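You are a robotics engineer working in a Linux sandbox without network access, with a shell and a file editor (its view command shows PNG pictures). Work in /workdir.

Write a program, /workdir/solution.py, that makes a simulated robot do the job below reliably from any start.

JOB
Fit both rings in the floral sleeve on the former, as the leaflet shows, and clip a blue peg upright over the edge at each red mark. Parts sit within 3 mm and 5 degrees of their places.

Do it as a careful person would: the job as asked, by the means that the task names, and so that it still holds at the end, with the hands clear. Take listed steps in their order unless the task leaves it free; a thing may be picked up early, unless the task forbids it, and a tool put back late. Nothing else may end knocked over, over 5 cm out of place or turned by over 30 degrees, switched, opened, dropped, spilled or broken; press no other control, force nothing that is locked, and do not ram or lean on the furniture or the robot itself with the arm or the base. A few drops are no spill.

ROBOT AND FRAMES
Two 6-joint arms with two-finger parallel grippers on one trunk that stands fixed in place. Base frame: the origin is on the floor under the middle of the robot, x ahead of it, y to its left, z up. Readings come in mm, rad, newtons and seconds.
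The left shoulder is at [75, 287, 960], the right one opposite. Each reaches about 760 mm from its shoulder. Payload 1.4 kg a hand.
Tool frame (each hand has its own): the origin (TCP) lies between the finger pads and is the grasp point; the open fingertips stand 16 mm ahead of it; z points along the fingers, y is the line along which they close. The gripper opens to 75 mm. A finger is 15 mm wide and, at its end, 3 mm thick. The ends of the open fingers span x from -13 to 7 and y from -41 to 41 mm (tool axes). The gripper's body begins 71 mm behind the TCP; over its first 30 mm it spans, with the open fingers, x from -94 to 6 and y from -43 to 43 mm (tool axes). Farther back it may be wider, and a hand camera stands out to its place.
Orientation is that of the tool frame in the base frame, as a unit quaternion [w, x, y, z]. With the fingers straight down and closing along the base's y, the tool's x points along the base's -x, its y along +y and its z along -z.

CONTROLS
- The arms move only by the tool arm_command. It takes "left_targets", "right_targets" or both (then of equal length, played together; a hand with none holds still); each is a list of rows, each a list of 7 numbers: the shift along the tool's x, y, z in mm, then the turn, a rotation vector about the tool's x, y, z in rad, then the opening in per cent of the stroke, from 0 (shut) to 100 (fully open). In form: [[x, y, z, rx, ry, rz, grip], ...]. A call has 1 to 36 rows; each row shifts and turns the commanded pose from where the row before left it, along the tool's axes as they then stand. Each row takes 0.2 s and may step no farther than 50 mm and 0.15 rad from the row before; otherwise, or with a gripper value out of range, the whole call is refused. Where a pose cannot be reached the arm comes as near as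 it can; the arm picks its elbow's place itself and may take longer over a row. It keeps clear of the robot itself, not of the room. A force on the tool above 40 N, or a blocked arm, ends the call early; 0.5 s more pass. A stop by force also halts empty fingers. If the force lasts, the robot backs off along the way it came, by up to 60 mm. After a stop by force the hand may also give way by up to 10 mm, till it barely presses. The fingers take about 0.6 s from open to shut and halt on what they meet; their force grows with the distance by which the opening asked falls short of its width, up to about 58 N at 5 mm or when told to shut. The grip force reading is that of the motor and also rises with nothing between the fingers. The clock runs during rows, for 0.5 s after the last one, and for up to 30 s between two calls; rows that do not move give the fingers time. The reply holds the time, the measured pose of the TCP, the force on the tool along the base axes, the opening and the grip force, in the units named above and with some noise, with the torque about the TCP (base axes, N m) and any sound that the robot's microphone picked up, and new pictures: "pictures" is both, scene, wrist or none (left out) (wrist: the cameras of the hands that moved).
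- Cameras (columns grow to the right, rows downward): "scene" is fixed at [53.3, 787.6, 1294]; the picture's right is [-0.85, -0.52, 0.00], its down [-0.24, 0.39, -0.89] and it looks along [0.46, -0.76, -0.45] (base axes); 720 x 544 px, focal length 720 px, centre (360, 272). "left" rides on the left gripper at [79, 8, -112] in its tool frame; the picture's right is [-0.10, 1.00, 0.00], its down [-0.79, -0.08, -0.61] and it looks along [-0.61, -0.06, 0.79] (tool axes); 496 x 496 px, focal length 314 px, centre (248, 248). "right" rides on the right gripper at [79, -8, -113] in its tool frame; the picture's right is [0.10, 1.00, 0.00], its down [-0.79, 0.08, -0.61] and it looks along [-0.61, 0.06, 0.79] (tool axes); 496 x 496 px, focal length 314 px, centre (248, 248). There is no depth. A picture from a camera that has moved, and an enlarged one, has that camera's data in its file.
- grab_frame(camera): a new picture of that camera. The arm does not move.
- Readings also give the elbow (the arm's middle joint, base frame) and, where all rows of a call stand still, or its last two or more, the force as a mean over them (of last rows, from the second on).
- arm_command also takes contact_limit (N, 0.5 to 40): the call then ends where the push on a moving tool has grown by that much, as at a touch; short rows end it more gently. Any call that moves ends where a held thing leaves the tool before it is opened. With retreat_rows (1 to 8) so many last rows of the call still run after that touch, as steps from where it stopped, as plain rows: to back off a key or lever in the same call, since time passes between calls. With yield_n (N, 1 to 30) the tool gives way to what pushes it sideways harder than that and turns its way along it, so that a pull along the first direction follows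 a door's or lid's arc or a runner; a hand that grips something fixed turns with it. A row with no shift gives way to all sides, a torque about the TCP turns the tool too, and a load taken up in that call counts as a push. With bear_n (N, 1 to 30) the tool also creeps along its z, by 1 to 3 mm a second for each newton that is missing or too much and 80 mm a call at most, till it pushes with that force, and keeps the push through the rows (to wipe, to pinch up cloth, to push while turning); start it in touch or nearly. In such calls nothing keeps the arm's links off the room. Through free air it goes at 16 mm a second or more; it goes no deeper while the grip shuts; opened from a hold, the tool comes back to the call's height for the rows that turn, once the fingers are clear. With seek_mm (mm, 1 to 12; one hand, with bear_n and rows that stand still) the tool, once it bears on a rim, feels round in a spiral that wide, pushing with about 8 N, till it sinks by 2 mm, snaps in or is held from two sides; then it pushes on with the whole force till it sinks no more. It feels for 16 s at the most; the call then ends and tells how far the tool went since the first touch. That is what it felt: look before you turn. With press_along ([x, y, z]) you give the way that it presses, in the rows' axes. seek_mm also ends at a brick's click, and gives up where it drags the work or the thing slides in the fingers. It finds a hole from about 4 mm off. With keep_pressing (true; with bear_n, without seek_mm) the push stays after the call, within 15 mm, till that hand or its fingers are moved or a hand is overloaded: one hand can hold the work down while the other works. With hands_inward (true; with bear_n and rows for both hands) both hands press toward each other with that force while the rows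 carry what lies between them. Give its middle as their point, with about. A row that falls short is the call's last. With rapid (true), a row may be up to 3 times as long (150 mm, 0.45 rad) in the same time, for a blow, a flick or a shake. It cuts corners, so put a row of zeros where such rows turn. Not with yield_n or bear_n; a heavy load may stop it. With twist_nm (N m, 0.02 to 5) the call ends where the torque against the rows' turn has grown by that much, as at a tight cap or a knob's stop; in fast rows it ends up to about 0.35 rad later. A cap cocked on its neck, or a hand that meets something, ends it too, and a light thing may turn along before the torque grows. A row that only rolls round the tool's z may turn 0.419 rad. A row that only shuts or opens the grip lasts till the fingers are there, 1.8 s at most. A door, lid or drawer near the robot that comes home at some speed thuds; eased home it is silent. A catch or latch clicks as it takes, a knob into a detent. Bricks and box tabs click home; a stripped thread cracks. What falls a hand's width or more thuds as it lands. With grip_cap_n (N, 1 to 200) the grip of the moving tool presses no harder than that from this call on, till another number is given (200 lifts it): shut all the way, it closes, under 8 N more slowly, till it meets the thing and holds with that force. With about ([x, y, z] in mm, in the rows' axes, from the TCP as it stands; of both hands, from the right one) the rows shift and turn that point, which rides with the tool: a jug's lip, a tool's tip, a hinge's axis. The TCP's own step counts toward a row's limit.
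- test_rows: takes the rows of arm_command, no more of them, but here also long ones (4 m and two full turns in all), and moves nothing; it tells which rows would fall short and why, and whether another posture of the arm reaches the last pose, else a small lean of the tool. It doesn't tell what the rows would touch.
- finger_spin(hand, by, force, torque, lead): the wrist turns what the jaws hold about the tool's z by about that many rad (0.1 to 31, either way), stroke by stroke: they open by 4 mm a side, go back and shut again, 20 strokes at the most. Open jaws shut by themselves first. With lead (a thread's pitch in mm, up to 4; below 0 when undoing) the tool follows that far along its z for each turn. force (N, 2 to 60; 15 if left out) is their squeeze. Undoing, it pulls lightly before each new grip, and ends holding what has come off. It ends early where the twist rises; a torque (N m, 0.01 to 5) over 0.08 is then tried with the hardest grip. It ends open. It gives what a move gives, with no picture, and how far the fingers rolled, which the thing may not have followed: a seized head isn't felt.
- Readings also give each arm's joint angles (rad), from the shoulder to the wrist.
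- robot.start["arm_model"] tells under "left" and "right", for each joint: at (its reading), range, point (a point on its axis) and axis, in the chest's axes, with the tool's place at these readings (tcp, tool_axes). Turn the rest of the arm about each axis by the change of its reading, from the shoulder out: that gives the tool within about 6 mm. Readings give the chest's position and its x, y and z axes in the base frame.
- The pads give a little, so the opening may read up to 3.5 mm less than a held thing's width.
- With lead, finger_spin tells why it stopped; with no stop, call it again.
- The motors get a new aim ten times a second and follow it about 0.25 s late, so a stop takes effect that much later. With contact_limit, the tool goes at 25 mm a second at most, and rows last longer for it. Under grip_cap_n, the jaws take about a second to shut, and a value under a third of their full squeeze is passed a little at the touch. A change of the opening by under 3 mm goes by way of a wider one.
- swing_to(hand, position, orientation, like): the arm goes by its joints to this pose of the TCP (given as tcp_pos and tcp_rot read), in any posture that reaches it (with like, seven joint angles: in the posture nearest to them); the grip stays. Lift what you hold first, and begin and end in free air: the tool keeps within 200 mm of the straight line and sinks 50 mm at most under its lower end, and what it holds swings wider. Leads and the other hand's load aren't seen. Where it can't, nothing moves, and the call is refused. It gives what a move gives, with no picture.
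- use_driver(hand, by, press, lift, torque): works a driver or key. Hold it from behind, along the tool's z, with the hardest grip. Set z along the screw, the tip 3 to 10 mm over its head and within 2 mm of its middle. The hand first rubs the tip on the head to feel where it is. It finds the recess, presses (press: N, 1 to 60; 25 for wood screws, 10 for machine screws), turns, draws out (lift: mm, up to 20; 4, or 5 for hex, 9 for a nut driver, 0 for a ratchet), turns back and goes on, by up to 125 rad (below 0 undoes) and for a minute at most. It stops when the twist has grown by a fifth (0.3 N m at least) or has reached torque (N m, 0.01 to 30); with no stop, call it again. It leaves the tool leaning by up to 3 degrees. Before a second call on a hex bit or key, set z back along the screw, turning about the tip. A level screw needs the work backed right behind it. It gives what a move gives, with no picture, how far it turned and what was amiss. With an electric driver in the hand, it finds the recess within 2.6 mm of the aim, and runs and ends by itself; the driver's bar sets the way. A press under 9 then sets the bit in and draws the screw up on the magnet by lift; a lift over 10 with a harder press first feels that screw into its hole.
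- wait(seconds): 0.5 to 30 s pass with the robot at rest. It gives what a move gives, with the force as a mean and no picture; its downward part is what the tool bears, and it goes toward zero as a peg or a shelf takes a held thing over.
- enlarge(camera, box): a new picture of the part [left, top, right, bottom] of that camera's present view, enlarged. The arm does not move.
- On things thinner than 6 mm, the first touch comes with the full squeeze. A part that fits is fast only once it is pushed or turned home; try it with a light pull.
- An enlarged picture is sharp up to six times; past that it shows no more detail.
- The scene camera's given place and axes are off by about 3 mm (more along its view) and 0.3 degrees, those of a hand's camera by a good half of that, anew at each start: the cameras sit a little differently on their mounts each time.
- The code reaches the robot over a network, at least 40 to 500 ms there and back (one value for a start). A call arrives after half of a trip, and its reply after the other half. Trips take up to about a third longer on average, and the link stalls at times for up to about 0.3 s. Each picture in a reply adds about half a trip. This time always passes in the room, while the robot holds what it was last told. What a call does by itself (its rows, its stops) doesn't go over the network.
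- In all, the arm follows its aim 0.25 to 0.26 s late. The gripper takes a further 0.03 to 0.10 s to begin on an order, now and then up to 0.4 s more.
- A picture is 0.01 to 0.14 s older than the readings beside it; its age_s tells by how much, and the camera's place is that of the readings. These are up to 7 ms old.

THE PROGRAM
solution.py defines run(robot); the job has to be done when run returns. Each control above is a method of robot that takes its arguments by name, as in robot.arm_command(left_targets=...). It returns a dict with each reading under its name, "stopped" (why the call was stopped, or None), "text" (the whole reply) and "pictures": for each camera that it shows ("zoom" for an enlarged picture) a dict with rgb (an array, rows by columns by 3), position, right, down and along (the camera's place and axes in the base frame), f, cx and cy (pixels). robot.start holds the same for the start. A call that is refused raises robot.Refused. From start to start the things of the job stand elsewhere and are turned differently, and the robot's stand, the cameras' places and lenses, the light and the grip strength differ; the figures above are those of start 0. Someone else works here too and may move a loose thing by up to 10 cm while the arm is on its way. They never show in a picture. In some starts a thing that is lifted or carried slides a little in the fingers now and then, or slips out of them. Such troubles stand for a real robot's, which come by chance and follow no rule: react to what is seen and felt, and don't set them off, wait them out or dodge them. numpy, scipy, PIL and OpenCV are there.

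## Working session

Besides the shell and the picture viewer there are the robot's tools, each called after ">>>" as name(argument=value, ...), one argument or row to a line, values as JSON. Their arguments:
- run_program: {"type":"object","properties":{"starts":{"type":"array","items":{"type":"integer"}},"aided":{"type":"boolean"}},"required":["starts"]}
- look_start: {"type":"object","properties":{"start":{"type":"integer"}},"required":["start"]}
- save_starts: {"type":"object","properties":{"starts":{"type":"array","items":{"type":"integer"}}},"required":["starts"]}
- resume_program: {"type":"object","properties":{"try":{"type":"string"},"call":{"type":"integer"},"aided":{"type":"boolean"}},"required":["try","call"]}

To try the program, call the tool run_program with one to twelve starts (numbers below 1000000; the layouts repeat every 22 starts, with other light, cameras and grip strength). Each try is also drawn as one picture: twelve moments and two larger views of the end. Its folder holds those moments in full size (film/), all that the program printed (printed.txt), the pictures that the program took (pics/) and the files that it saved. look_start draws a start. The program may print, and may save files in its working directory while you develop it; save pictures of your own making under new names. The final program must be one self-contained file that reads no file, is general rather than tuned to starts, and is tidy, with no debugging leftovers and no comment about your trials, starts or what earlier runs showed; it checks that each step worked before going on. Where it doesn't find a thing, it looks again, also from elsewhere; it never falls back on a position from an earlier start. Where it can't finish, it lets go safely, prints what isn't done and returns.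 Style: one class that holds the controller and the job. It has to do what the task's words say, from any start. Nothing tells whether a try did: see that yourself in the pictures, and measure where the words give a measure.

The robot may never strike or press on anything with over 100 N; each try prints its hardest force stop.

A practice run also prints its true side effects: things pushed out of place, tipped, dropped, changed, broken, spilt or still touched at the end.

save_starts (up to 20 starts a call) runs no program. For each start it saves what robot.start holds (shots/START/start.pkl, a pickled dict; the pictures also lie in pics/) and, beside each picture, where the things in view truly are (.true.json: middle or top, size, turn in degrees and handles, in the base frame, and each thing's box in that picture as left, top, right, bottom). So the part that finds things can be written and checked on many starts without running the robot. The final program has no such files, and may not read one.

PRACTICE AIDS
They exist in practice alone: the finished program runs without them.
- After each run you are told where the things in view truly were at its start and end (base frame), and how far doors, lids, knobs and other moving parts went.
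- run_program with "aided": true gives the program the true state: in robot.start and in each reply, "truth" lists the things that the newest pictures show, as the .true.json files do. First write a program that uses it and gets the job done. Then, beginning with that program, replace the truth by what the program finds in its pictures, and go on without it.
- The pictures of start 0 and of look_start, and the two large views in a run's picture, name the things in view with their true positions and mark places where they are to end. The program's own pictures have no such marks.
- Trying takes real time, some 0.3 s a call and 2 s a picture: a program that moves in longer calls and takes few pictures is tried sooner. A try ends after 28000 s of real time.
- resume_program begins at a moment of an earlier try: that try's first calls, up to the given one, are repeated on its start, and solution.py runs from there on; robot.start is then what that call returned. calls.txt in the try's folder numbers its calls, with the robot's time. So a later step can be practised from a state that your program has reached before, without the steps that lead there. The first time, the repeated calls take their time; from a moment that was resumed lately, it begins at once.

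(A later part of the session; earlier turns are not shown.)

```bash
cd /workdir && cat pegs.py && cat mi.py
```

```text
    # ------------------------------------------------------------ turning the former

    def stand_by(self, hand):
        """Puts a hand where it is out of the other's way and its camera sees the top of the former."""
        aside, distance = (-25, 440) if hand == 'left' else (45, 500)
        goal = self.vantage(hand, Z * 110, aside * DEG, distance, 33 * DEG)
        if np.linalg.norm(goal[:3, 3] - self.tool(hand)[:3, 3]) > 40:
            self.travel(hand, goal)

    def post_tilt(self, hand, *angles):
        return self.best_tilt(hand, lambda tilt: [raised(post_pinch(a, tilt), 10) for a in angles], 42, 70)

    def turn_former(self, hand, post, goal):
        """Turns the former by one of its posts, till that post stands at the goal's bearing."""
        self.stand_by(other(hand))
        if self.turning:
            self.find_turn(other(hand))
        for _ in range(3):
            begin = yaw_of(self.world['former'].pose) + post * 120 * DEG
            angle = wrap(goal - begin)
            if abs(angle) < 5 * DEG:
                return
            tilt = self.post_tilt(hand, begin, goal).tilt
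            self.debug('turn', hand, post, begin / DEG, goal / DEG, tilt / DEG)

            def grasp(turned=0.0):
                return self.world['former'].pose @ post_pinch(post * 120 * DEG + turned, tilt)

            self.arms[hand].grip = 100 * 33 / STROKE
            self.travel(hand, self.lifted(hand, grasp(), 28))
            self.look(hand)
            axes = turn(Z * begin)
            if not self.settle(hand, self.hover(hand, grasp(), 23), spread([3, 2, 5], 1.3), CORNER, axes):
                raise Trouble('the fingers do not line up with the post')
            self.sink(hand, raised(grasp(), 0.5), CORNER)
            if not self.settle(hand, raised(grasp(), 0.5), spread([3, 2.5, 2], 2.2), CORNER, axes, tries=3):
                raise Trouble('the fingers do not get down beside the post')
            arc = np.linspace(0, angle + 2.5 * DEG * np.sign(angle), int(abs(angle) / (6.5 * DEG)) + 2)
            way_points = self.straight(hand, self.tool(hand), *[raised(grasp(turned), -3) for turned in arc[1:]])
            self.set_grip(hand, 0)
            self.check_grip(hand, 'post', POST_WIDTH - 2.5, POST_WIDTH + 2.5)
            self.turning = angle
            self.follow(hand, way_points, 42, pause=1, opening=33)
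            self.rise(hand, 30)
            self.find_turn(other(hand))
        raise Trouble('the former does not turn')

    def find_turn(self, hand):
        """Measures how far the former has turned, and checks that all on it has come along."""
        parts = ('former', 'sleeve', 'spoked')
        before = {name: self.world[name] for name in (*parts, *self.clipped.values())}

        def suppose(angle, unsure):
            motion = about(before['former'].pose[:3, 3], Z * angle)
            for name, item in before.items():
                more = doubt([1.2, 1.2, 0], [0, 0, unsure * (name != 'sleeve')])
                self.world[name] = moved(item, motion @ item.pose, item.doubt + more)

        view, best = self.snap(hand, Z * 100, 270), None
        for angle in np.linspace(self.turning, 0, int(abs(self.turning) / (12 * DEG)) + 2):
            suppose(angle, 3.5)
            trial = self.match(hand, view, self.camera(hand), {name: self.world[name] for name in ('board', *parts)})
            self.debug_look(hand, view, trial)
            if best is None or trial.score > best.score:
                best = trial
            if found(trial.things['former'], 0.8) and found(trial.things['spoked'], 0.8):
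                break
        suppose(wrap(yaw_of(best.things['former'].pose) - yaw_of(before['former'].pose)), 1.5)
        self.turning = 0
        self.look(hand, view=view)
        self.debug('turned', 'former', self.world['former'].pose[:3, 3], yaw_of(self.world['former'].pose) / DEG, yaw_of(self.world['spoked'].pose) / DEG)
        self.check_seats()

    def check_seats(self):
        """Stops the work where the spoked ring or the sleeve has left its seat."""
        for name in ('spoked', 'sleeve'):
            if not self.in_place(name, 9, 6) and self.world[name].seen > 100:
                raise Trouble(f'the {NAMES[name]} has left its seat')

    # ------------------------------------------------------------ pressing the sleeve home

    def press_place(self, hand, near):
        """The tool's pose for pressing on the sleeve's edge between two marks, near that bearing."""
        sleeve = self.world['sleeve'].pose
        angle = near + wrap(yaw_of(self.world['spoked'].pose) - near, 40 * DEG)
        inward = angle + np.pi
        askew = np.clip(wrap(bearing(-self.shoulder(hand)) - inward), -30 * DEG, 30 * DEG)
        for share in (0.5, 0.75, 1, 1.25, 1.5):
            goal = sleeve @ pose(yaw=-yaw_of(sleeve)) @ rim_press(angle, inward + share * askew)
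            self.debug('press place', hand, angle / DEG, share * askew / DEG, self.reach(hand, goal, raised(goal, 70)), self.clearance(hand, goal, 0, 'sleeve', 'spoked'))
            if self.reach(hand, goal) > 25:
                return goal
        raise Trouble('the edge of the sleeve cannot be reached')

    def press_sleeve(self, force=16, seconds=4):
        """Presses the sleeve back onto its ledge with both hands, on opposite sides of its top edge."""
        near = {'left': 110 * DEG, 'right': 280 * DEG}
        back = pose(-Z * 50)
        for hand, arm in self.arms.items():
            arm.grip = 100 * 1 / STROKE
            self.travel(hand, raised(self.press_place(hand, near[hand]) @ back @ back, 14))
            self.go(hand, raised(self.press_place(hand, near[hand]) @ back, 14), pace=20)
            self.look(hand)
            above = raised(self.press_place(hand, near[hand]), 14)
            self.settle(hand, above @ back, spread([3, 3, 4], 3), CORNER)
            self.go(hand, above, pace=10)
            self.settle(hand, raised(above, -6), spread([3, 3, 4], 3), CORNER)
        ways = {}
        for hand, arm in self.arms.items():
            q = self.solve(hand, self.press_place(hand, near[hand]))[0]
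            bearing_down = q - force * forward(arm.chain, q)[1][2] / STIFFNESS
            ways[hand] = np.linspace(q, bearing_down, 9)
        self.debug_press(ways)
        for hand in HANDS:
            above = raised(self.press_place(hand, near[hand]), 14)
            self.go(hand, above, above @ back @ back, pace=14)
        for hand in HANDS:
            self.arms[hand].grip = 100 * 28 / STROKE
            self.stand_by(hand)

    # ------------------------------------------------------------ the pegs

    def peg_place(self, mark, lean=PEG_CLIPPED / 2):
        """The pose of a peg whose jaws close evenly on the ring and the sleeve at that mark.

        At the usual lean its outer half stands upright against the sleeve. Pegs creep upward while the shade
        is handled, so the place lies the lower the more pegs are still to come.
        """
        ring, sleeve = self.world['spoked'].pose, self.world['sleeve'].pose
        angle = yaw_of(ring) + MARKS[mark]
        rim = apply(sleeve, SLEEVE * spoke(angle - yaw_of(sleeve)) + Z * SLEEVE_HEIGHT)
        wall = min((rim - ring[:3, 3]) @ spoke(angle), SLEEVE)
        pivot = ring[:3, 3] * [1, 1, 0] + ((wall + RING - WIRE) / 2 + PEG_RISE * lean) * spoke(angle)
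        height = (RIM + rim[2]) / 2 + PEG_RISE - PEG_CREEP * (len(MARKS) - len(self.clipped))
        return pose(pivot + Z * height, turn(Z * angle) @ turn(Y * lean))

    def peg_aim(self, mark):
        """Where a peg is let go: it leans out a little as it bites."""
        return raised(self.peg_place(mark, 4 * DEG), 0.2)

    def peg_tilt(self, hand, angle):
        """The tilt with which that hand best clips a peg on at that bearing."""
        place = pose(SLEEVE * spoke(angle) + Z * (RIM + PEG_RISE + 22), turn(Z * angle) @ turn(Y * PEG_ON_RAIL / 2))
        rack = [racked_peg(2) @ pose(yaw=10 * DEG)] if hand == 'left' else []
        return self.best_tilt(hand, lambda tilt: [p @ peg_pinch(-np.pi / 2, tilt) for p in [place] + rack], 36, 72)

    def straddle_peg(self, hand, peg, hold):
        """Looks at a standing peg, and brings the open fingers down beside its handles."""
        self.arms[hand].grip = 100 * 32 / STROKE
        grasp = self.world[peg].pose @ hold
        hover = next((z for z in (22, 34, 46) if self.clearance(hand, raised(grasp, z), 32, peg) > 10), 58)
        self.travel(hand, self.lifted(hand, grasp, hover))
        for unsure in (doubt([0.3, 0.6, 1.2], 0.5), doubt([1, 6, 3], [5, 2, 2])):
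            self.world[peg].doubt = self.world[peg].doubt + unsure
            self.look(hand)
            if found(self.world[peg], 0.45, 15):
                break
        else:
            raise Trouble('a peg is not in its place')
        rest = self.world[peg].pose
        self.go(hand, raised(rest @ hold, 14), raised(rest @ hold, 1), pace=12)
        self.settle(hand, rest @ hold, spread([2, 1.5, 1.3], 1.5), CORNER, rest[:3, :3])

    def lift_peg(self, hand, peg, hold, height):
        """Pinches a standing peg's handles, which opens its jaws, and lifts it by that height."""
        self.straddle_peg(hand, peg, hold)
        tool = self.tool(hand)
        self.rise(hand, height, shut=True)
        self.check_grip(hand, peg, 3, 10)
        held = inv(tool) @ self.world[peg].pose
        held = about(CORNER, np.cross(held[:3, 0], Y * np.sign(held[1, 0]))) @ held
        held[1, 3] = 0
        self.hold(hand, peg, thing(peg_solids(PEG_OPEN), held), doubt(0.25, 0.2), doubt([3.5, 0.3, 3.5], [1, 6, 1]), tool)

    def release_peg(self, hand):
        """Lets the held peg's jaws close on the edge, and lifts the fingers clear."""
        peg = self.arms[hand].held
        self.let_go(hand, 28)
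        self.world[peg] = thing(peg_solids(PEG_CLIPPED), self.world[peg].pose,
                                doubt([1.2, 1.2, 1.8], 2.5), doubt([0.2, 0.2, 0.3], 0.25))
        self.rise(hand, 24)

    def rail_hold(self, hand, peg, place, tilt):
        """A pinch at that tilt on the peg, were it standing at that place on the rail, or None."""
        for askew, spare, room in ((5, 20, 8), (10, 8, 1)):
            hold = peg_pinch((askew - 90) * DEG, tilt)
            if self.reach(hand, place @ hold, raised(place @ hold, 26)) > spare and self.clearance(hand, place @ hold, 32, peg) > room:
                return hold

    def slide_peg(self, hand, peg, tilt):
        """Slides a peg along the rail to where the fingers can take it at that tilt."""
        start = self.world[peg].pose
        places = (pose([PEG_SLOTS[0][0], y, PEG_SLOTS[0][2]], racked_peg(0)[:3, :3])
                  for y in np.arange(RAIL_END, start[1, 3], 15.0)[::-1])
        places = [place for place in places if self.rail_hold(hand, peg, place, tilt) is not None][:3]
        if not places:
            raise Trouble('a peg cannot be taken from the rail')
        holds = [peg_pinch(heading * DEG, lean * DEG) for heading in (-85, 85) for lean in (40, 30, 20, 10)]
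        hold = max(holds, key=lambda h: min(30, self.reach(hand, raised(start @ h, 22), places[-1] @ h)))
        self.debug('slide', peg, start[1, 3], places[-1][1, 3], bearing(hold[:3, 2]) / DEG, np.arccos(-hold[2, 2]) / DEG)
        self.straddle_peg(hand, peg, hold)
        held = inv(self.tool(hand)) @ self.world[peg].pose
        self.go(hand, raised(self.tool(hand), 2), raised(places[-1] @ inv(held), 1), pace=25, shut=True, pause=2, opening=28)
        place = pose([places[-1][0, 3], *(self.tool(hand) @ held)[1:3, 3]], places[-1][:3, :3])
        self.debug('slid to', place[:3, 3] - places[-1][:3, 3])
        self.world[peg] = moved(self.world[peg], place, doubt([0.3, 2.5, 2], [3, 0.5, 0.5]))
        self.rise(hand, 24)

    def fetch_peg(self, hand, tilt):
        """Takes a peg off the rail: the left hand from the left end of the row, the right from the right end."""
        if not self.racked:
            raise Trouble('no peg is left on the rail')
        peg = (max if hand == 'left' else min)(self.racked, key=lambda name: self.world[name].pose[1, 3])
        if self.rail_hold(hand, peg, self.world[peg].pose, tilt) is None:
            self.slide_peg(hand, peg, tilt)
        hold = self.rail_hold(hand, peg, self.world[peg].pose, tilt)
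        if hold is None:
            raise Trouble('a peg cannot be taken from the rail')
        self.debug('fetch', hand, peg, tilt / DEG, bearing(hold[:3, 2]) / DEG)
        self.lift_peg(hand, peg, hold, 26)
        self.racked.remove(peg)

    def peg_stage(self, hand, mark, height=0):
        """The tool's pose with the held peg where it is let go, or hovering so high over that."""
        goal = self.peg_aim(mark) @ inv(self.arms[hand].load.pose)
        return self.hover(hand, goal, height) if height else goal

    def bring_peg(self, hand, mark, height=22):
        """Carries the held peg to a mark, and watches and corrects it till its open jaws stand just over the edge."""
        arm = self.arms[hand]
        jaws, within = pose(-Z * 30), spread([1.2, 1.7, 4], [1.8, 1.8, 3])
        middle = self.peg_place(mark)[:3, 3] * [0.5, 0.5, 0.9]
        self.travel(hand, self.lifted(hand, self.peg_stage(hand, mark), 34))
        self.unsure_hold(hand, 1.5, 2.0)
        self.watch(hand, middle, 200)
        self.go(hand, self.peg_stage(hand, mark, height), pace=8)
        for attempt in range(7):
            self.settle(hand, self.peg_stage(hand, mark, height), 0.8 * within, (arm.load.pose @ jaws)[:3, 3],
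                        self.peg_aim(mark)[:3, :3], tries=4)
            self.watch(hand, middle, 200, own=attempt % 2 == 0)
            error = offset(inv(self.peg_stage(hand, mark, height) @ arm.load.pose) @ self.carried(hand).pose @ jaws, jaws)
            self.debug('peg error', height, error[:3], error[3:] / DEG)
            if (np.abs(error) < within * (1 + attempt / 8)).all():
                return
        raise Trouble('a peg does not line up')

    def seat_peg(self, hand, mark, lined_up):
        """Lowers the held peg's open jaws astride the edge; where they end amiss, lifts them a little and does it anew."""
        point, axes = apply(self.arms[hand].load.pose, -Z * 8), self.peg_aim(mark)[:3, :3]
        for attempt in range(5):
            if attempt:
                self.go(hand, self.peg_stage(hand, mark, 8), pace=8)
            if attempt or not lined_up:
                self.settle(hand, self.peg_stage(hand, mark, 8), spread([2.2, 1.5, 5], [1.8, 2.5, 3.5]), point, axes, tries=2)
            error = self.sink(hand, self.peg_stage(hand, mark), point) @ axes
            if abs(error[0]) < 3 and np.hypot(*error[1:]) < 1.9 + 0.25 * attempt:
                return
        raise Trouble('a peg does not get down over the edge')

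    def peg_sits(self, mark, shift=2.4, lean=4.0):
        """Whether the peg at that mark was last seen upright at its place."""
        peg = self.world[self.clipped[mark]]
        error = offset(inv(self.peg_place(mark)) @ peg.pose, np.eye(4))
        self.debug('peg placed', mark, error[:3], error[3:] / DEG, peg.seen, peg.share)
        return np.linalg.norm(error[:3]) < shift and np.linalg.norm(error[3:5]) < lean * DEG

    def clip_peg(self, hand, mark):
        """Clips a peg from the rail over the edge at a mark, and sets it right where it is not."""
        arm = self.arms[hand]
        tilt = self.peg_tilt(hand, yaw_of(self.peg_place(mark))).tilt
        self.stand_by(other(hand))
        for _ in range(3):
            new = mark not in self.clipped
            if new:
                if arm.held is None:
                    self.fetch_peg(hand, tilt)
                self.bring_peg(hand, mark)
            else:
                self.lift_peg(hand, self.clipped[mark], peg_pinch(-np.pi / 2, tilt), 8)
                del self.clipped[mark]
            self.seat_peg(hand, mark, lined_up=new)
            peg = self.clipped[mark] = arm.held
            self.release_peg(hand)
            self.look(other(hand), Z * 105, 270)
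            seen = found(self.world[peg], 0.55)
            self.look(hand)
            self.check_seats()
            if not seen and not found(self.world[peg], 0.55):
                raise Trouble('a peg did not stay on the edge')
            if self.peg_sits(mark):
                return

    def plan_pegs(self):
        """The bearings at which the right and the left hand stop turning each post, and the hand for the peg before it."""
        def post(hand, angle):
            return self.post_tilt(hand, angle).cost

        def peg(hand, angle):
            return self.peg_tilt(hand, angle).cost

        def strain(*costs):
            return max(costs) + 0.1 * sum(costs)

        last = min(np.array([120, 125]) * DEG, key=lambda a: 8 * (a > 121 * DEG) + strain(
            post('left', a), post('right', a + 120 * DEG), peg('right', a + 20 * DEG), min(peg(h, a - 20 * DEG) for h in HANDS)))
        half = min(np.arange(160, 201, 10) * DEG, key=lambda a: strain(post('left', a), post('right', a), peg('right', a - 60 * DEG)))
        return half, last, min(HANDS, key=lambda hand: peg(hand, last - 20 * DEG))

    # ------------------------------------------------------------ the job

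    def steps(self):
        """The leaflet's steps. The former is turned to bring each mark within reach, and ends as it stood."""
        for step in (self.survey, self.fit_plain_ring, self.fit_sleeve, self.fit_spoked_ring):
            yield step,
        half, last, hand = self.plan_pegs()
        self.debug('plan', half / DEG, last / DEG, hand)
        for post in (2, 0, 1):
            yield self.turn_former, 'right', post, half
            yield self.clip_peg, 'right', (3 * post - 2) % 9
            yield self.turn_former, 'left', post, last
            yield self.clip_peg, hand, (3 * post - 1) % 9
            yield self.clip_peg, 'right', 3 * post

    def recover(self):
        """After a step has failed: finds out what the hands still hold, and lifts them clear."""
        for hand, arm in self.arms.items():
            if arm.held is not None and self.width(hand) < 0.45 * arm.held_width:
                self.debug('LOST', hand, arm.held, self.carried(hand).pose[:3, 3])
                name = arm.held
                self.let_go(hand, 20)
                self.racked.discard(name)
                if name not in NAMES:
                    del self.world[name]
            elif arm.held is None and arm.grip == 0:
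                self.set_grip(hand, min(self.width(hand) + 14, STROKE))
            if arm.sightings and self.clearance(hand, self.tool(hand), self.width(hand)) < 25:
                self.rise(hand, 20)
                self.go(hand, self.lifted(hand, self.tool(hand), 35), pace=20)

    def attempt(self, step, *arguments):
        """Does a step; where it fails, recovers and does it anew."""
        for tries_left in (3, 2, 1, 0):
            try:
                return step(*arguments)
            except (Trouble, self.robot.Refused) as trouble:
                print(f'{step.__name__}: {trouble}')
                self.debug('TROUBLE', trouble)
                self.recover()
                if not tries_left:
                    raise

    def withdraw(self):
        """Puts back whatever a hand still holds, and takes the hands away from the work."""
        for hand, arm in self.arms.items():
            if arm.held is not None:
                self.travel(hand, self.lifted(hand, arm.origin, 40))
                self.settle(hand, raised(arm.origin, 30), spread([1.5, 1.5, 4], 1.5), CORNER)
                self.descend(hand, arm.origin, spread(2, 2), np.eye(3))
                self.let_go(hand, arm.held_width + 14)
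                self.rise(hand, 30)
            if arm.sightings:
                self.stand_by(hand)

    def undone(self):
        """What is not done, after a last look with both cameras."""
        if 'spoked' in self.fitted:
            for hand in HANDS:
                self.look(hand, Z * 105, 270)
            self.fitted -= {name for name in ('sleeve', 'spoked') if not self.in_place(name, 3, 5)}
        amiss = [f'the {NAMES[name]} is not in its place' for name in HOME if name not in self.fitted]
        amiss += [f'the peg at mark {mark + 1} sits amiss' for mark in self.clipped if not self.peg_sits(mark, 3, 5)]
        return amiss + [f'mark {mark + 1} has no peg' for mark in range(9) if mark not in self.clipped]

    def run(self):
        try:
            for step in self.steps():
                self.debug_step(step)
                self.attempt(*step)
        except (Trouble, self.robot.Refused):
            print('The job is given up.')
        try:
            self.attempt(self.withdraw)
        except (Trouble, self.robot.Refused):
            print('The hands could not be withdrawn.')
        amiss = self.undone()
        print('Not done: ' + '; '.join(amiss) + '.' if amiss else 'Done.')
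def run(robot):
    j=begin(robot)
    place=Job.peg_place
    def peg_place(self,mark,lean=PEG_CLIPPED/2):
        p=place(self,mark,lean); p[2,3]=RIM+PEG_RISE-2.5+0.25*len(self.clipped); return p
    Job.peg_place=peg_place
    def debug_press(self,ways):
        def show(tag):
            for h,a in self.arms.items():
                self.debug('PRESS',tag,h,'F',self.readings[h+'_contact_force'],'moved',((a.q-ways[h][0])*1e3).round(),'tip',(forward(a.chain,a.q)[0]-forward(a.chain,ways[h][0])[0])[:3,3].round(1))
        def to(k,n,still):
            self.send(**{h:self.rows_to(h,np.linspace(a.aim,ways[h][k],n+1)[1:])+[STILL+[a.grip]]*still for h,a in self.arms.items()}); show(k)
        self.note(self.robot.grab_frame(camera='scene'))
        to(0,2,0); to(1,2,2)
        for k in (4,6,8,8,8,8):
            rows={}
            for h,a in self.arms.items():
                up=np.linspace(a.aim,ways[h][k],8)
                rows[h]=self.rows_to(h,up[1:])+[STILL+[a.grip]]*22+self.rows_to(h,up[-2::-1])
            self.send(**rows); show(k)
            if _tl[1]<829.5: break
    Job.debug_press=debug_press
    try:
        for step in j.steps():
            j.debug_step(step); j.attempt(*step)
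            if len(j.clipped)==9 or (j.clipped and _tl[1]>832):
                j.debug('##### press'); j.world['sleeve'].doubt=j.world['sleeve'].doubt+doubt([2,2,5],[2.5,2.5,0]); j.look('left',Z*105,270)
                j.press_sleeve(24)
                j.world['sleeve'].doubt=j.world['sleeve'].doubt+doubt([2,2,5],[2.5,2.5,0])
                for h in HANDS: j.look(h,Z*105,270)
                j.in_place('sleeve')
    except (Trouble,robot.Refused) as t: print(t)
```

```bash
cd /workdir && cat core.py
```

```text
from kit import *

HANDS = ('left', 'right')
STROKE = 75.0
STILL = [0.0] * 6
FRICTION = np.array([3.4, 17, 8, 9.5, 5, 5.3]) * 1e-3    # how far each joint trails its command, rad
SOFT_STEP = np.array([2, 1.5, 6, 9, 2.5, 2]) * 1e-3      # a joint trails less in steps smaller than this, rad
PLAY = np.array([4, 1, 1, 1, 2, 2]) * 1e-3               # half the play between motor and link, rad
LOST = np.array([2.6, 0, 0, 0, 0, 0]) * 1e-3             # how much of that a link is first taken to lag by, rad
STIFFNESS = np.array([80, 80, 80, 10, 10, 10]) * 1e3     # of the joints, N mm a rad
RUN_UP = 0.016                                           # a turn in which the shoulder is sure to break loose, rad
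BOARD_HEIGHT = 750.0                                     # a first guess at a table top; the pictures correct it
NAMES = {'plain': 'plain ring', 'sleeve': 'sleeve', 'spoked': 'spoked ring', 'post': 'post'}


class Trouble(Exception):
    """A step did not work."""


def other(hand):
    return HANDS[hand == 'left']


def found(item, share=0.7, count=25):
    return item.seen >= count and item.share >= share


class Job:
    def __init__(self, robot):
        self.robot = robot
        self.readings = dict(robot.start)
        self.board = np.eye(4)
        self.world = {}
        self.racked, self.clipped, self.fitted = set(range(9)), {}, set()
        self.turning = 0                       # a turn of the former that has not been measured yet
        self.rested = True                     # whether the readings are those of arms that have come to rest
        self.arms = {}
        for hand in HANDS:
            chain = calibrate_chain(make_chain(robot.start, hand))
            self.arms[hand] = Rec(chain=chain, q=chain.at, aim=chain.at, commanded=chain.tool, sag=np.zeros(6),
                                  play=np.zeros(6), travel=np.zeros(6), overshoot=1.0, grip=100.0,
                                  sightings=[], bodies={}, held=None, load=None, lens=make_view(robot.start['pictures'][hand]))
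        self.note(robot.start)
        for arm in self.arms.values():
            arm.mount = inv(forward(arm.chain, arm.q)[0]) @ arm.lens.pose

    # ------------------------------------------------------------ readings and their errors

    def note(self, reply):
        """Takes in a reply; the joint readings are sharpened with the tool's finer position."""
        self.readings.update(reply)
        for hand, arm in self.arms.items():
            q = np.array(self.readings[hand + '_joint angles'])[JOINTS]
            w, x, y, z = self.readings[hand + '_tcp_rot']
            read = pose(self.readings[hand + '_tcp_pos'], Rotation.from_quat([x, y, z, w]).as_matrix())
            tool, jacobian = forward(arm.chain, q)
            weight = 1 / spread(0.12, 0.05)
            a = jacobian * weight[:, None]
            q = q + np.linalg.solve(a.T @ a + np.eye(6) / 0.5e-3 ** 2, a.T @ (offset(read, tool) * weight))
            change = q - arm.q
            arm.play = np.clip(arm.play + change / PLAY, -1, 1)
            arm.travel = arm.travel + np.where(np.abs(change) > 0.8e-3, np.abs(change), 0)
            arm.q = q
        return reply

    def width(self, hand):
        return self.readings[hand + '_grip_width']

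    def posture(self, hand, q, play=None):
        """The tool's pose as read (board frame), and the terms in which the reading's error is modelled."""
        arm = self.arms[hand]
        play = arm.play if play is None else play
        tool, jacobian = forward(arm.chain, q - LOST * play)
        base = carry(tool[:3, 3] - arm.chain.points[0])
        own = np.kron(np.eye(2), tool[:3, :3])
        load = (carry(tool[:3, :3] @ [-44, 0, -120]) @ jacobian)[2] / 500
        terms = np.c_[jacobian * 2.5 * DEG, base * spread(15, 2), own * spread(3, 1), jacobian * load * DEG,
                      jacobian * (q - arm.chain.at) * 0.7 * DEG, jacobian * (PLAY - LOST) * play]
        to_board = np.kron(np.eye(2), self.board[:3, :3].T)
        return Rec(q=q, pose=inv(self.board) @ tool, terms=to_board @ terms, jacobian=to_board @ jacobian,
                   travel=arm.travel + np.abs(q - arm.q))

    @staticmethod
    def stacked(postures):
        return Rec(**{key: np.array([vars(p)[key] for p in postures]) for key in ('q', 'terms', 'jacobian', 'travel')})

    @staticmethod
    def kinship(a, b):
        """Covariance of the reading errors between two stacks of postures."""
        near = np.exp(-0.5 * ((a.q[:, None] - b.q) ** 2).sum(2) / 0.6 ** 2)
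        recent = np.exp(-np.abs(a.travel[:, None] - b.travel) / 0.02) * (0.3 * PLAY) ** 2
        out = (a.jacobian[:, None] * recent[:, :, None]) @ b.jacobian.transpose(0, 2, 1)
        out = (out + near[:, :, None, None] * doubt(1.5, 0.3)).transpose(0, 2, 1, 3).reshape(6 * len(a.q), -1)
        return out + a.terms.reshape(len(out), -1) @ b.terms.reshape(6 * len(b.q), -1).T

    def learn(self, hand, tool, point, unsure, beyond=np.zeros(6)):
        """Adds a sighting of where the tool truly is; its covariance and a further step are given about that point.

        Earlier sightings from nearby that it plainly contradicts are dropped.
        """
        arm = self.arms[hand]
        here = self.posture(hand, arm.q)
        lever = carry(tool[:3, 3] - point)
        here.error, here.doubt = offset(tool, here.pose) + lever @ beyond, lever @ unsure @ lever.T + doubt(0.1, 0.03)
        surprise = here.error - offset(self.tool(hand), here.pose)
        if surprise @ np.linalg.solve(self.tool_doubt(hand, tool[:3, 3]) + here.doubt, surprise) > 60:
            self.debug('SURPRISE', hand, surprise[:3], surprise[3:] / DEG)
            arm.sightings = [s for s in arm.sightings if np.linalg.norm(s.q - arm.q) > 0.4]
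        if len(arm.sightings) >= 40:
            qs = np.array([s.q for s in arm.sightings] + [arm.q])
            gaps = np.linalg.norm(qs[:, None] - qs, axis=2) + np.tril(np.full((len(qs),) * 2, 99.0))
            del arm.sightings[gaps.min(1)[:-4].argmin()]
        arm.sightings.append(here)
        arm.stack = self.stacked(arm.sightings)
        arm.precision = np.linalg.inv(self.kinship(arm.stack, arm.stack) + block_diag(*[s.doubt for s in arm.sightings]))
        arm.weights = arm.precision @ np.concatenate([s.error for s in arm.sightings])

    def truly(self, hand, here):
        arm = self.arms[hand]
        return nudge(here.pose, self.kinship(self.stacked([here]), arm.stack) @ arm.weights) if arm.sightings else here.pose

    def tool(self, hand):
        """The tool's true pose in the board's frame."""
        return self.truly(hand, self.posture(hand, self.arms[hand].q))

    def tool_doubt(self, hand, point):
        """The covariance of the tool's pose, about that point."""
        arm = self.arms[hand]
        here = self.posture(hand, arm.q)
        unsure = self.kinship(self.stacked([here]), self.stacked([here]))
        if arm.sightings:
            link = self.kinship(self.stacked([here]), arm.stack)
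            unsure = unsure - link @ arm.precision @ link.T
        lever = carry(point - self.truly(hand, here)[:3, 3])
        return lever @ unsure @ lever.T

    def solve(self, hand, goal, rounds=2):
        """Joint readings at which the tool truly stands at the goal, with the reach and joint room to spare."""
        chain = self.arms[hand].chain
        read = goal
        for _ in range(rounds):
            here = self.posture(hand, inverse(chain, self.board @ read)[0], np.zeros(6))
            read = goal @ inv(self.truly(hand, here)) @ here.pose
        return inverse(chain, self.board @ read)

    # ------------------------------------------------------------ planning

    def shoulder(self, hand):
        return apply(inv(self.board), self.arms[hand].chain.points[0])

    def reach(self, hand, *goals):
        """The reach that the arm has to spare at the hardest of the goals; a near joint limit counts too."""
        return min(min(spare, 200 * room) for _, spare, room in (self.solve(hand, goal, 1) for goal in goals))

    def best_tilt(self, hand, goals, low, high):
        """The tilt (from low to high degrees) that suits the goals which a function of it gives, with its cost."""
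        options = []
        for tilt in np.arange(low, high + 0.1, 2.0):
            spare = self.reach(hand, *goals(tilt * DEG))
            cost = tilt + 2 * max(tilt - 62, 0) + 2 * max(26 - spare, 0) + 1000 * (spare < 6)
            options.append(Rec(tilt=tilt * DEG, cost=cost))
            if spare > 26:
                break
        return min(options, key=lambda option: option.cost)

    def lifted(self, hand, goal, height):
        """The goal raised by that height; drawn in and turned to point away from the shoulder if the arm needs it."""
        back = unit((self.shoulder(hand) - goal[:3, 3]) * [1, 1, 0])
        swing = np.clip(wrap(bearing(-back) + np.pi / 2 - bearing(goal[:3, 1])), *np.array([-0.4, 0.4]) * height * DEG)
        options = []
        for ease in np.linspace(0, 1, 9):
            option = pose(goal[:3, 3] + height * (Z + ease * back), turn(Z * ease * swing) @ goal[:3, :3])
            options.append((self.reach(hand, option), option))
            if options[-1][0] > 18:
                break
        return max(options, key=lambda option: option[0])[1]

    def leaned(self, hand, goal, pivot, spare=20.0):
        """The goal, with the fingers tipped up about the pivot till the arm has that reach to spare.

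        An arm that is nearly stretched out sways for seconds after a move.
        """
        options = []
        for extra in np.arange(0, 20, 1.0) * DEG:
            option = about(pivot, -goal[:3, 1] * extra) @ goal
            options.append((self.reach(hand, option), option))
            if options[-1][0] > spare:
                break
        return max(options, key=lambda option: option[0])[1]

    def clearance(self, hand, tool, width, *touched):
        """How near the hand and its load come there to the table and to what they are not meant to touch."""
        arm, width = self.arms[hand], round(width)
        if width not in arm.bodies:
            arm.bodies[width] = thing(hand_body(width, arm.mount), np.eye(4))
        riding = [moved(item, tool @ item.pose) for item in (arm.bodies[width], arm.load) if item]
        return min([apply(a.pose, a.cloud)[:, 2].min() + 12 for a in riding]
                   + [gap(a, b) for a in riding for name, b in self.world.items() if name not in touched])

    def vantage(self, hand, target, aside=0.0, distance=330.0, dip=40 * DEG):
        """A pose from which the hand's camera sees the target below its fingers, as near to that as the arm allows."""
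        for ease, stretch in product(np.linspace(0, 1, 11), (80, -100)):
            heading, slope = bearing(target - self.shoulder(hand)) + aside * (1 - ease / 2), dip * (1 - ease / 2)
            axes = tool_axes(heading, 70 * DEG - slope)
            eye = target + (distance + stretch * ease) * (np.sin(slope) * Z - np.cos(slope) * spoke(heading))
            goal = pose(eye - axes @ self.arms[hand].mount[:3, 3], axes)
            if self.reach(hand, goal) > 20:
                return goal
        raise Trouble('there is no place to look from')

    # ------------------------------------------------------------ moving

    def send(self, **rows):
        """Plays the rows given for one hand, or for both at once."""
        for first in range(0, max(map(len, rows.values())), 36):
            reply = self.note(self.robot.arm_command(**{hand + '_targets': rows[hand][first:first + 36] for hand in rows}))
            self.rested = False
            self.debug_send(rows)
            if reply['stopped']:
                self.debug('STOP', reply['text'])
                for hand in rows:
                    arm = self.arms[hand]
                    arm.commanded, arm.aim = forward(arm.chain, arm.q)[0], arm.q
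                    self.swing(hand, arm.q)
                raise Trouble(f'an arm was stopped: {reply["stopped"]}')

    def rows_to(self, hand, aims):
        """The rows that command these joint angles in turn, one or more for each."""
        arm = self.arms[hand]
        aims, rows = list(aims), []
        while aims:
            step = inv(arm.commanded) @ forward(arm.chain, aims[0])[0]
            shift, spin = step[:3, 3].round(1), rotvec(step[:3, :3]).round(3)    # the robot rounds finer rows
            if np.linalg.norm(shift) > 49 or np.linalg.norm(spin) > 0.148:
                aims.insert(0, (arm.aim + aims[0]) / 2)
            else:
                rows.append([*shift.tolist(), *spin.tolist(), arm.grip])
                arm.commanded, arm.aim = arm.commanded @ pose(shift, turn(spin)), aims.pop(0)
        return rows

    def play(self, hand, aims, shut=False, pause=0, opening=None):
        """Commands these joint angles in turn.

        In the same call the fingers may shut first, and open so wide after a pause of so many rows.
        """
        arm = self.arms[hand]
        if shut:
            arm.grip = 0
        rows = [STILL + [0]] * shut + self.rows_to(hand, aims) + [STILL + [arm.grip]] * pause
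        if opening is not None:
            rows.append(STILL + [100 * opening / STROKE])
        self.send(**{hand: rows})
        arm.grip = rows[-1][-1]

    def swing(self, hand, q):
        """Goes to these joint angles by swing_to, which also fixes what the arm is commanded to."""
        arm = self.arms[hand]
        goal = forward(arm.chain, q)[0]
        x, y, z, w = Rotation.from_matrix(goal[:3, :3]).as_quat()
        self.note(self.robot.swing_to(hand=hand, position=goal[:3, 3].tolist(), orientation=[w, x, y, z],
                                      like=np.insert(q, 2, 0.0).tolist()))
        arm.commanded, arm.aim, self.rested = goal, q, False

    def follow(self, hand, way_points, pace, **fingers):
        """Runs through joint way points, leading each joint by its friction; pace is mm a row."""
        arm = self.arms[hand]
        self.debug_go(hand, way_points)
        last, steps = arm.q, []
        for q in way_points:
            count = int(np.linalg.norm((forward(arm.chain, q)[1] @ (q - last))[:3]) / pace * 0.9) + 1
            steps += list(np.linspace(last, q, count + 1)[1:])
            last = q
        lead = arm.sag + FRICTION * np.tanh(np.diff([arm.q] + steps, axis=0) / SOFT_STEP)
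        self.play(hand, np.clip(steps + lead, *arm.chain.limits.T), **fingers)

    def straight(self, hand, last, *goals):
        """Joint way points along straight lines from a pose through the goals."""
        way_points = []
        for goal in goals:
            step = offset(goal, last)
            count = int(max(np.linalg.norm(step[:3]) / 42, np.linalg.norm(step[3:]) / 0.125)) + 1
            way_points += [self.solve(hand, nudge(last, step * (k + 1) / count))[0] for k in range(count)]
            last = goal
        return way_points

    def go(self, hand, *goals, pace=42.0, **fingers):
        """Moves along straight lines through the goals."""
        self.follow(hand, self.straight(hand, self.tool(hand), *goals), pace, **fingers)

    def travel(self, hand, goal):
        """Goes up, across and down to the goal, so high that the hand and its load clear everything."""
        start, width = self.tool(hand), self.arms[hand].grip * STROKE / 100
        for height in np.arange(min(start[2, 3], goal[2, 3]), 460, 20):
            up, down = (self.lifted(hand, end, max(height - end[2, 3], 0)) for end in (start, goal))
            step = offset(down, up)
            count = int(np.linalg.norm(step[:3]) / 30 + np.linalg.norm(step[3:]) / 0.3) + 2
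            across = np.linspace(self.solve(hand, up)[0], self.solve(hand, down)[0], count)
            if all(self.clearance(hand, self.truly(hand, self.posture(hand, q)), width) > 15 for q in across):
                way_points = self.straight(hand, start, up) + list(across[1:]) + self.straight(hand, down, goal)
                return self.follow(hand, way_points, 45.0)
        raise Trouble('there is no free way')

    def rise(self, hand, height, pace=12.0, **fingers):
        """Moves straight up or down with the three joints that work in the arm's upright plane."""
        arm = self.arms[hand]
        tool = self.tool(hand)
        goal = raised(tool, height)
        if height > 0:
            goal = self.leaned(hand, goal, apply(goal, CORNER), min(self.reach(hand, tool) - 1, 12))
        steps = np.linspace(0, offset(goal, tool), int(abs(height) / pace) + 2)
        qs = np.array([self.solve(hand, nudge(tool, step))[0] for step in steps])
        self.follow(hand, arm.q + (qs[1:] - qs[0]) * [0, 1, 1, 1, 0, 0], pace, **fingers)

    def hover(self, hand, goal, height):
        """The pose at that height over the goal from which the tool sinks onto it with its shoulder running."""
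        above = raised(goal, height)
        outward = unit((goal[:3, 3] - self.shoulder(hand)) * [1, 1, 0])
        low, high, farther = (self.solve(hand, place, 1)[0][1] for place in (goal, above, pose(outward) @ above))
        return pose(outward * np.clip((low + RUN_UP - high) / (farther - high), -3, 3)) @ above

    def sink(self, hand, goal, point):
        """Lowers a point of the tool from its hover to its goal in one move, and returns how far off it ends.

        A joint that sticks spoils the height, so the shoulder is always made to run too.
        """
        arm = self.arms[hand]
        q, play = arm.q - [0, RUN_UP, 0, 0, 0, 0], np.r_[arm.play[0], -1, 1, -1, arm.play[4:]]
        aim, weight = raised(goal, arm.overshoot), 1 / spread([1, 1, 0.1], 1)
        for _ in range(3):
            here = self.posture(hand, q, play)
            tool = self.truly(hand, here)
            rates = (carry(tool[:3, :3] @ point) @ here.jacobian)[:, 2:4] * weight[:, None]
            q[2:4] += np.linalg.lstsq(rates, offset(aim @ pose(point), tool @ pose(point)) * weight, rcond=None)[0]
        arm.sag[1:4] = 0
        self.follow(hand, [q], pace=4.5, pause=2)
        self.debug_sunk(hand, goal, point)
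        error = apply(self.tool(hand), point) - apply(goal, point)
        arm.overshoot = np.clip(arm.overshoot - 0.35 * np.clip(error[2], -3, 3), -3, 4)
        return error

    def settle(self, hand, goal, within, point=(0, 0, 0), axes=np.eye(3), tries=5):
        """Brings a point of the tool to its goal by small moves; within is a spread along the axes.

        The shoulder's lift is the roughest joint, so it is left still where the others can do the work.
        Returns whether the point has come near its goal.
        """
        arm = self.arms[hand]
        scale, sag = np.kron(np.eye(2), axes.T) / within[:, None], arm.sag

        def error_after(change):
            tool = self.truly(hand, self.posture(hand, arm.q + change, np.clip(arm.play + change / PLAY, -1, 1)))
            return scale @ offset(goal @ pose(point), tool @ pose(point))

        for attempt in range(tries + 1):
            change = np.zeros(6)
            error = error_after(change)
            if np.abs(error).max() < 1 or attempt == tries:
                self.debug_settled(hand, attempt, error * within)
                near = np.abs(error).max() < 1.5
                arm.sag = arm.sag if near else sag
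                return near
            rates = scale @ carry(self.tool(hand)[:3, :3] @ point) @ self.posture(hand, arm.q).jacobian
            options = []
            for lift in (0, 1):
                a = rates * [1, lift, 1, 1, 1, 1]
                gain = np.linalg.solve(a.T @ a + np.eye(6) / 0.1 ** 2, a.T)
                options.append((((error - a @ gain @ error) ** 2).sum() + 0.3 * ((a[:, 1] * 3e-3) ** 2).sum(), gain))
            gain = min(options, key=lambda option: option[0])[1]
            for _ in range(6):
                change = change + 0.8 * gain @ error_after(change)
            aim = arm.q + change
            self.follow(hand, [aim], pace=8.0)
            arm.sag = np.clip(arm.sag + 0.3 * np.clip(aim - arm.q, -0.01, 0.01), -0.03, 0.03)
            self.debug_settle(hand, error, change, change + arm.q - aim)

    def set_grip(self, hand, width):
        arm = self.arms[hand]
        arm.grip = 100 * width / STROKE
        self.send(**{hand: [STILL + [arm.grip]]})

    # ------------------------------------------------------------ looking

    def snap(self, hand, point=None, size=None):
        """A new picture of that hand's camera; with a point, enlarged to show that size around it."""
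        if not self.rested:
            self.note(self.robot.wait(seconds=0.5))
            self.rested = True
        if point is None:
            return make_view(self.note(self.robot.grab_frame(camera=hand))['pictures'][hand])
        arm = self.arms[hand]
        camera = self.tool(hand) @ arm.mount
        half = np.clip(arm.lens.f * size / 2 / apply(inv(camera), point)[2], arm.lens.size.min() / 12, arm.lens.size.min() / 2)
        middle = np.clip(project(arm.lens, camera, point), half, arm.lens.size - half)
        box = [int(n) for n in np.r_[middle - half, middle + half]]
        return make_view(self.note(self.robot.enlarge(camera=hand, box=box))['pictures']['zoom'])

    def camera(self, hand):
        """That hand's camera as expected, with what rides in front of it."""
        arm = self.arms[hand]
        place = self.tool(hand) @ arm.mount
        screens = [thing(hand_solids(self.width(hand)), np.eye(4))] + [arm.load] * (arm.held is not None)
        return Rec(pose=place, doubt=self.tool_doubt(hand, place[:3, 3]) + doubt(0.5, 0.15),
                   screens=[reframed(s, inv(arm.mount)) for s in screens])

    def carried(self, hand):
        """What that hand holds, in the board's frame."""
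        return reframed(self.arms[hand].load, self.tool(hand))

    def match(self, hand, view, camera, things):
        """Fits the named things to a picture; the other things only hide."""
        screens = [item for name, item in self.world.items() if name not in things]
        screens.append(thing(hand_solids(self.width(other(hand)) + 2), self.tool(other(hand))))
        if self.arms[other(hand)].held is not None and 'load' not in things:
            screens.append(self.carried(other(hand)))
        result = fit(view, camera, list(things.values()), screens)
        result.things = dict(zip(things, result.things))
        return result

    def look(self, hand, point=None, size=None, view=None):
        """Takes a picture and learns from it where the hands, the things and what is held truly are."""
        arm = self.arms[hand]
        view, expected, result = view or self.snap(hand, point, size), self.camera(hand), None
        for stray, slack in ((1, 1), (9, 50)):
            camera = moved(expected, expected.pose, expected.doubt * stray)
            things = {name: moved(item, item.pose, item.doubt + item.slack * slack) for name, item in self.world.items()}
            trial = self.match(hand, view, camera, things)
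            self.debug_look(hand, view, trial)
            if result is None or trial.score > result.score + 0.08:
                result, prior = trial, camera
                self.debug_wide(stray > 1)
            if result.score > 0.6:
                break
        result.view, result.good = view, result.score > 0.42
        if result.good:
            self.learn(hand, result.camera.pose @ inv(arm.mount), result.camera.pose[:3, 3], *evidence(prior, result.camera))
        for name, item in result.things.items():
            if result.good and found(item, 0.55):
                self.world[name] = item
            else:
                self.world[name].seen, self.world[name].share = item.seen, item.share * result.good
        result.camera.doubt = np.zeros((6, 6))
        result.camera.screens = result.camera.screens[:1]
        for holder in HANDS:
            if self.arms[holder].held is not None and (result.good or holder == hand):
                self.track(holder, hand, result)
        return result

    def track(self, holder, hand, result):
        """Finds what a hand holds in a picture, and shares out the news between the hand's pose and its hold."""
        arm = self.arms[holder]
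        load = self.carried(holder)
        place, stray = self.tool(hand) @ arm.mount, 0
        if holder != hand:
            place, stray = result.camera.pose, self.tool_doubt(holder, load.pose[:3, 3]) + doubt(0.2, 0.1)
        # A thing's size in the picture tells little of how far off it is.
        sight = np.r_[load.pose[:3, 3] - place[:3, 3], 0, 0, 0] * 0.4 / load.radius
        camera, seen = moved(result.camera, place, np.outer(sight, sight)), None
        slid = reframed(moved(arm.load, arm.load.pose, arm.load.slide), self.tool(holder)).doubt
        for slack in (load.slack, load.slack + slid):
            expected = moved(load, load.pose, load.doubt + slack + stray)
            trial = self.match(hand, result.view, camera, {'load': expected})
            if seen is None or trial.score > best.score + 0.08 and trial.things['load'].share > 0.75:
                self.debug_slid(seen is not None)
                best, seen, prior = trial, trial.things['load'], expected
            if seen.share > 0.7:
                break
        self.debug_look(hand, result.view, best, load)
        if found(seen, 0.55, 15):
            if holder != hand:
                hold, (unsure, beyond) = prior.doubt - stray, evidence(prior, seen)
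                self.learn(holder, seen.pose @ inv(arm.load.pose), seen.pose[:3, 3], unsure + hold, beyond)
                gain = hold @ np.linalg.inv(prior.doubt)
                seen.doubt = hold - gain @ (prior.doubt - seen.doubt) @ gain.T
            arm.load = reframed(seen, inv(self.tool(holder)))
        arm.load.seen, arm.load.share = seen.seen, seen.share

    def calibrate_camera(self, hand, view):
        """Finds where the camera sits on its mount from the open fingers in its picture."""
        arm = self.arms[hand]
        camera = Rec(pose=arm.mount, doubt=doubt(2.5, 0), screens=[])
        result = fit(view, camera, [thing(finger_contours(self.width(hand)), np.eye(4))])
        self.debug('mount', hand, result.camera.pose[:3, 3], arm.mount[:3, 3], result.score)
        if found(result.things[0]):
            arm.mount = result.camera.pose
        return found(result.things[0])
```

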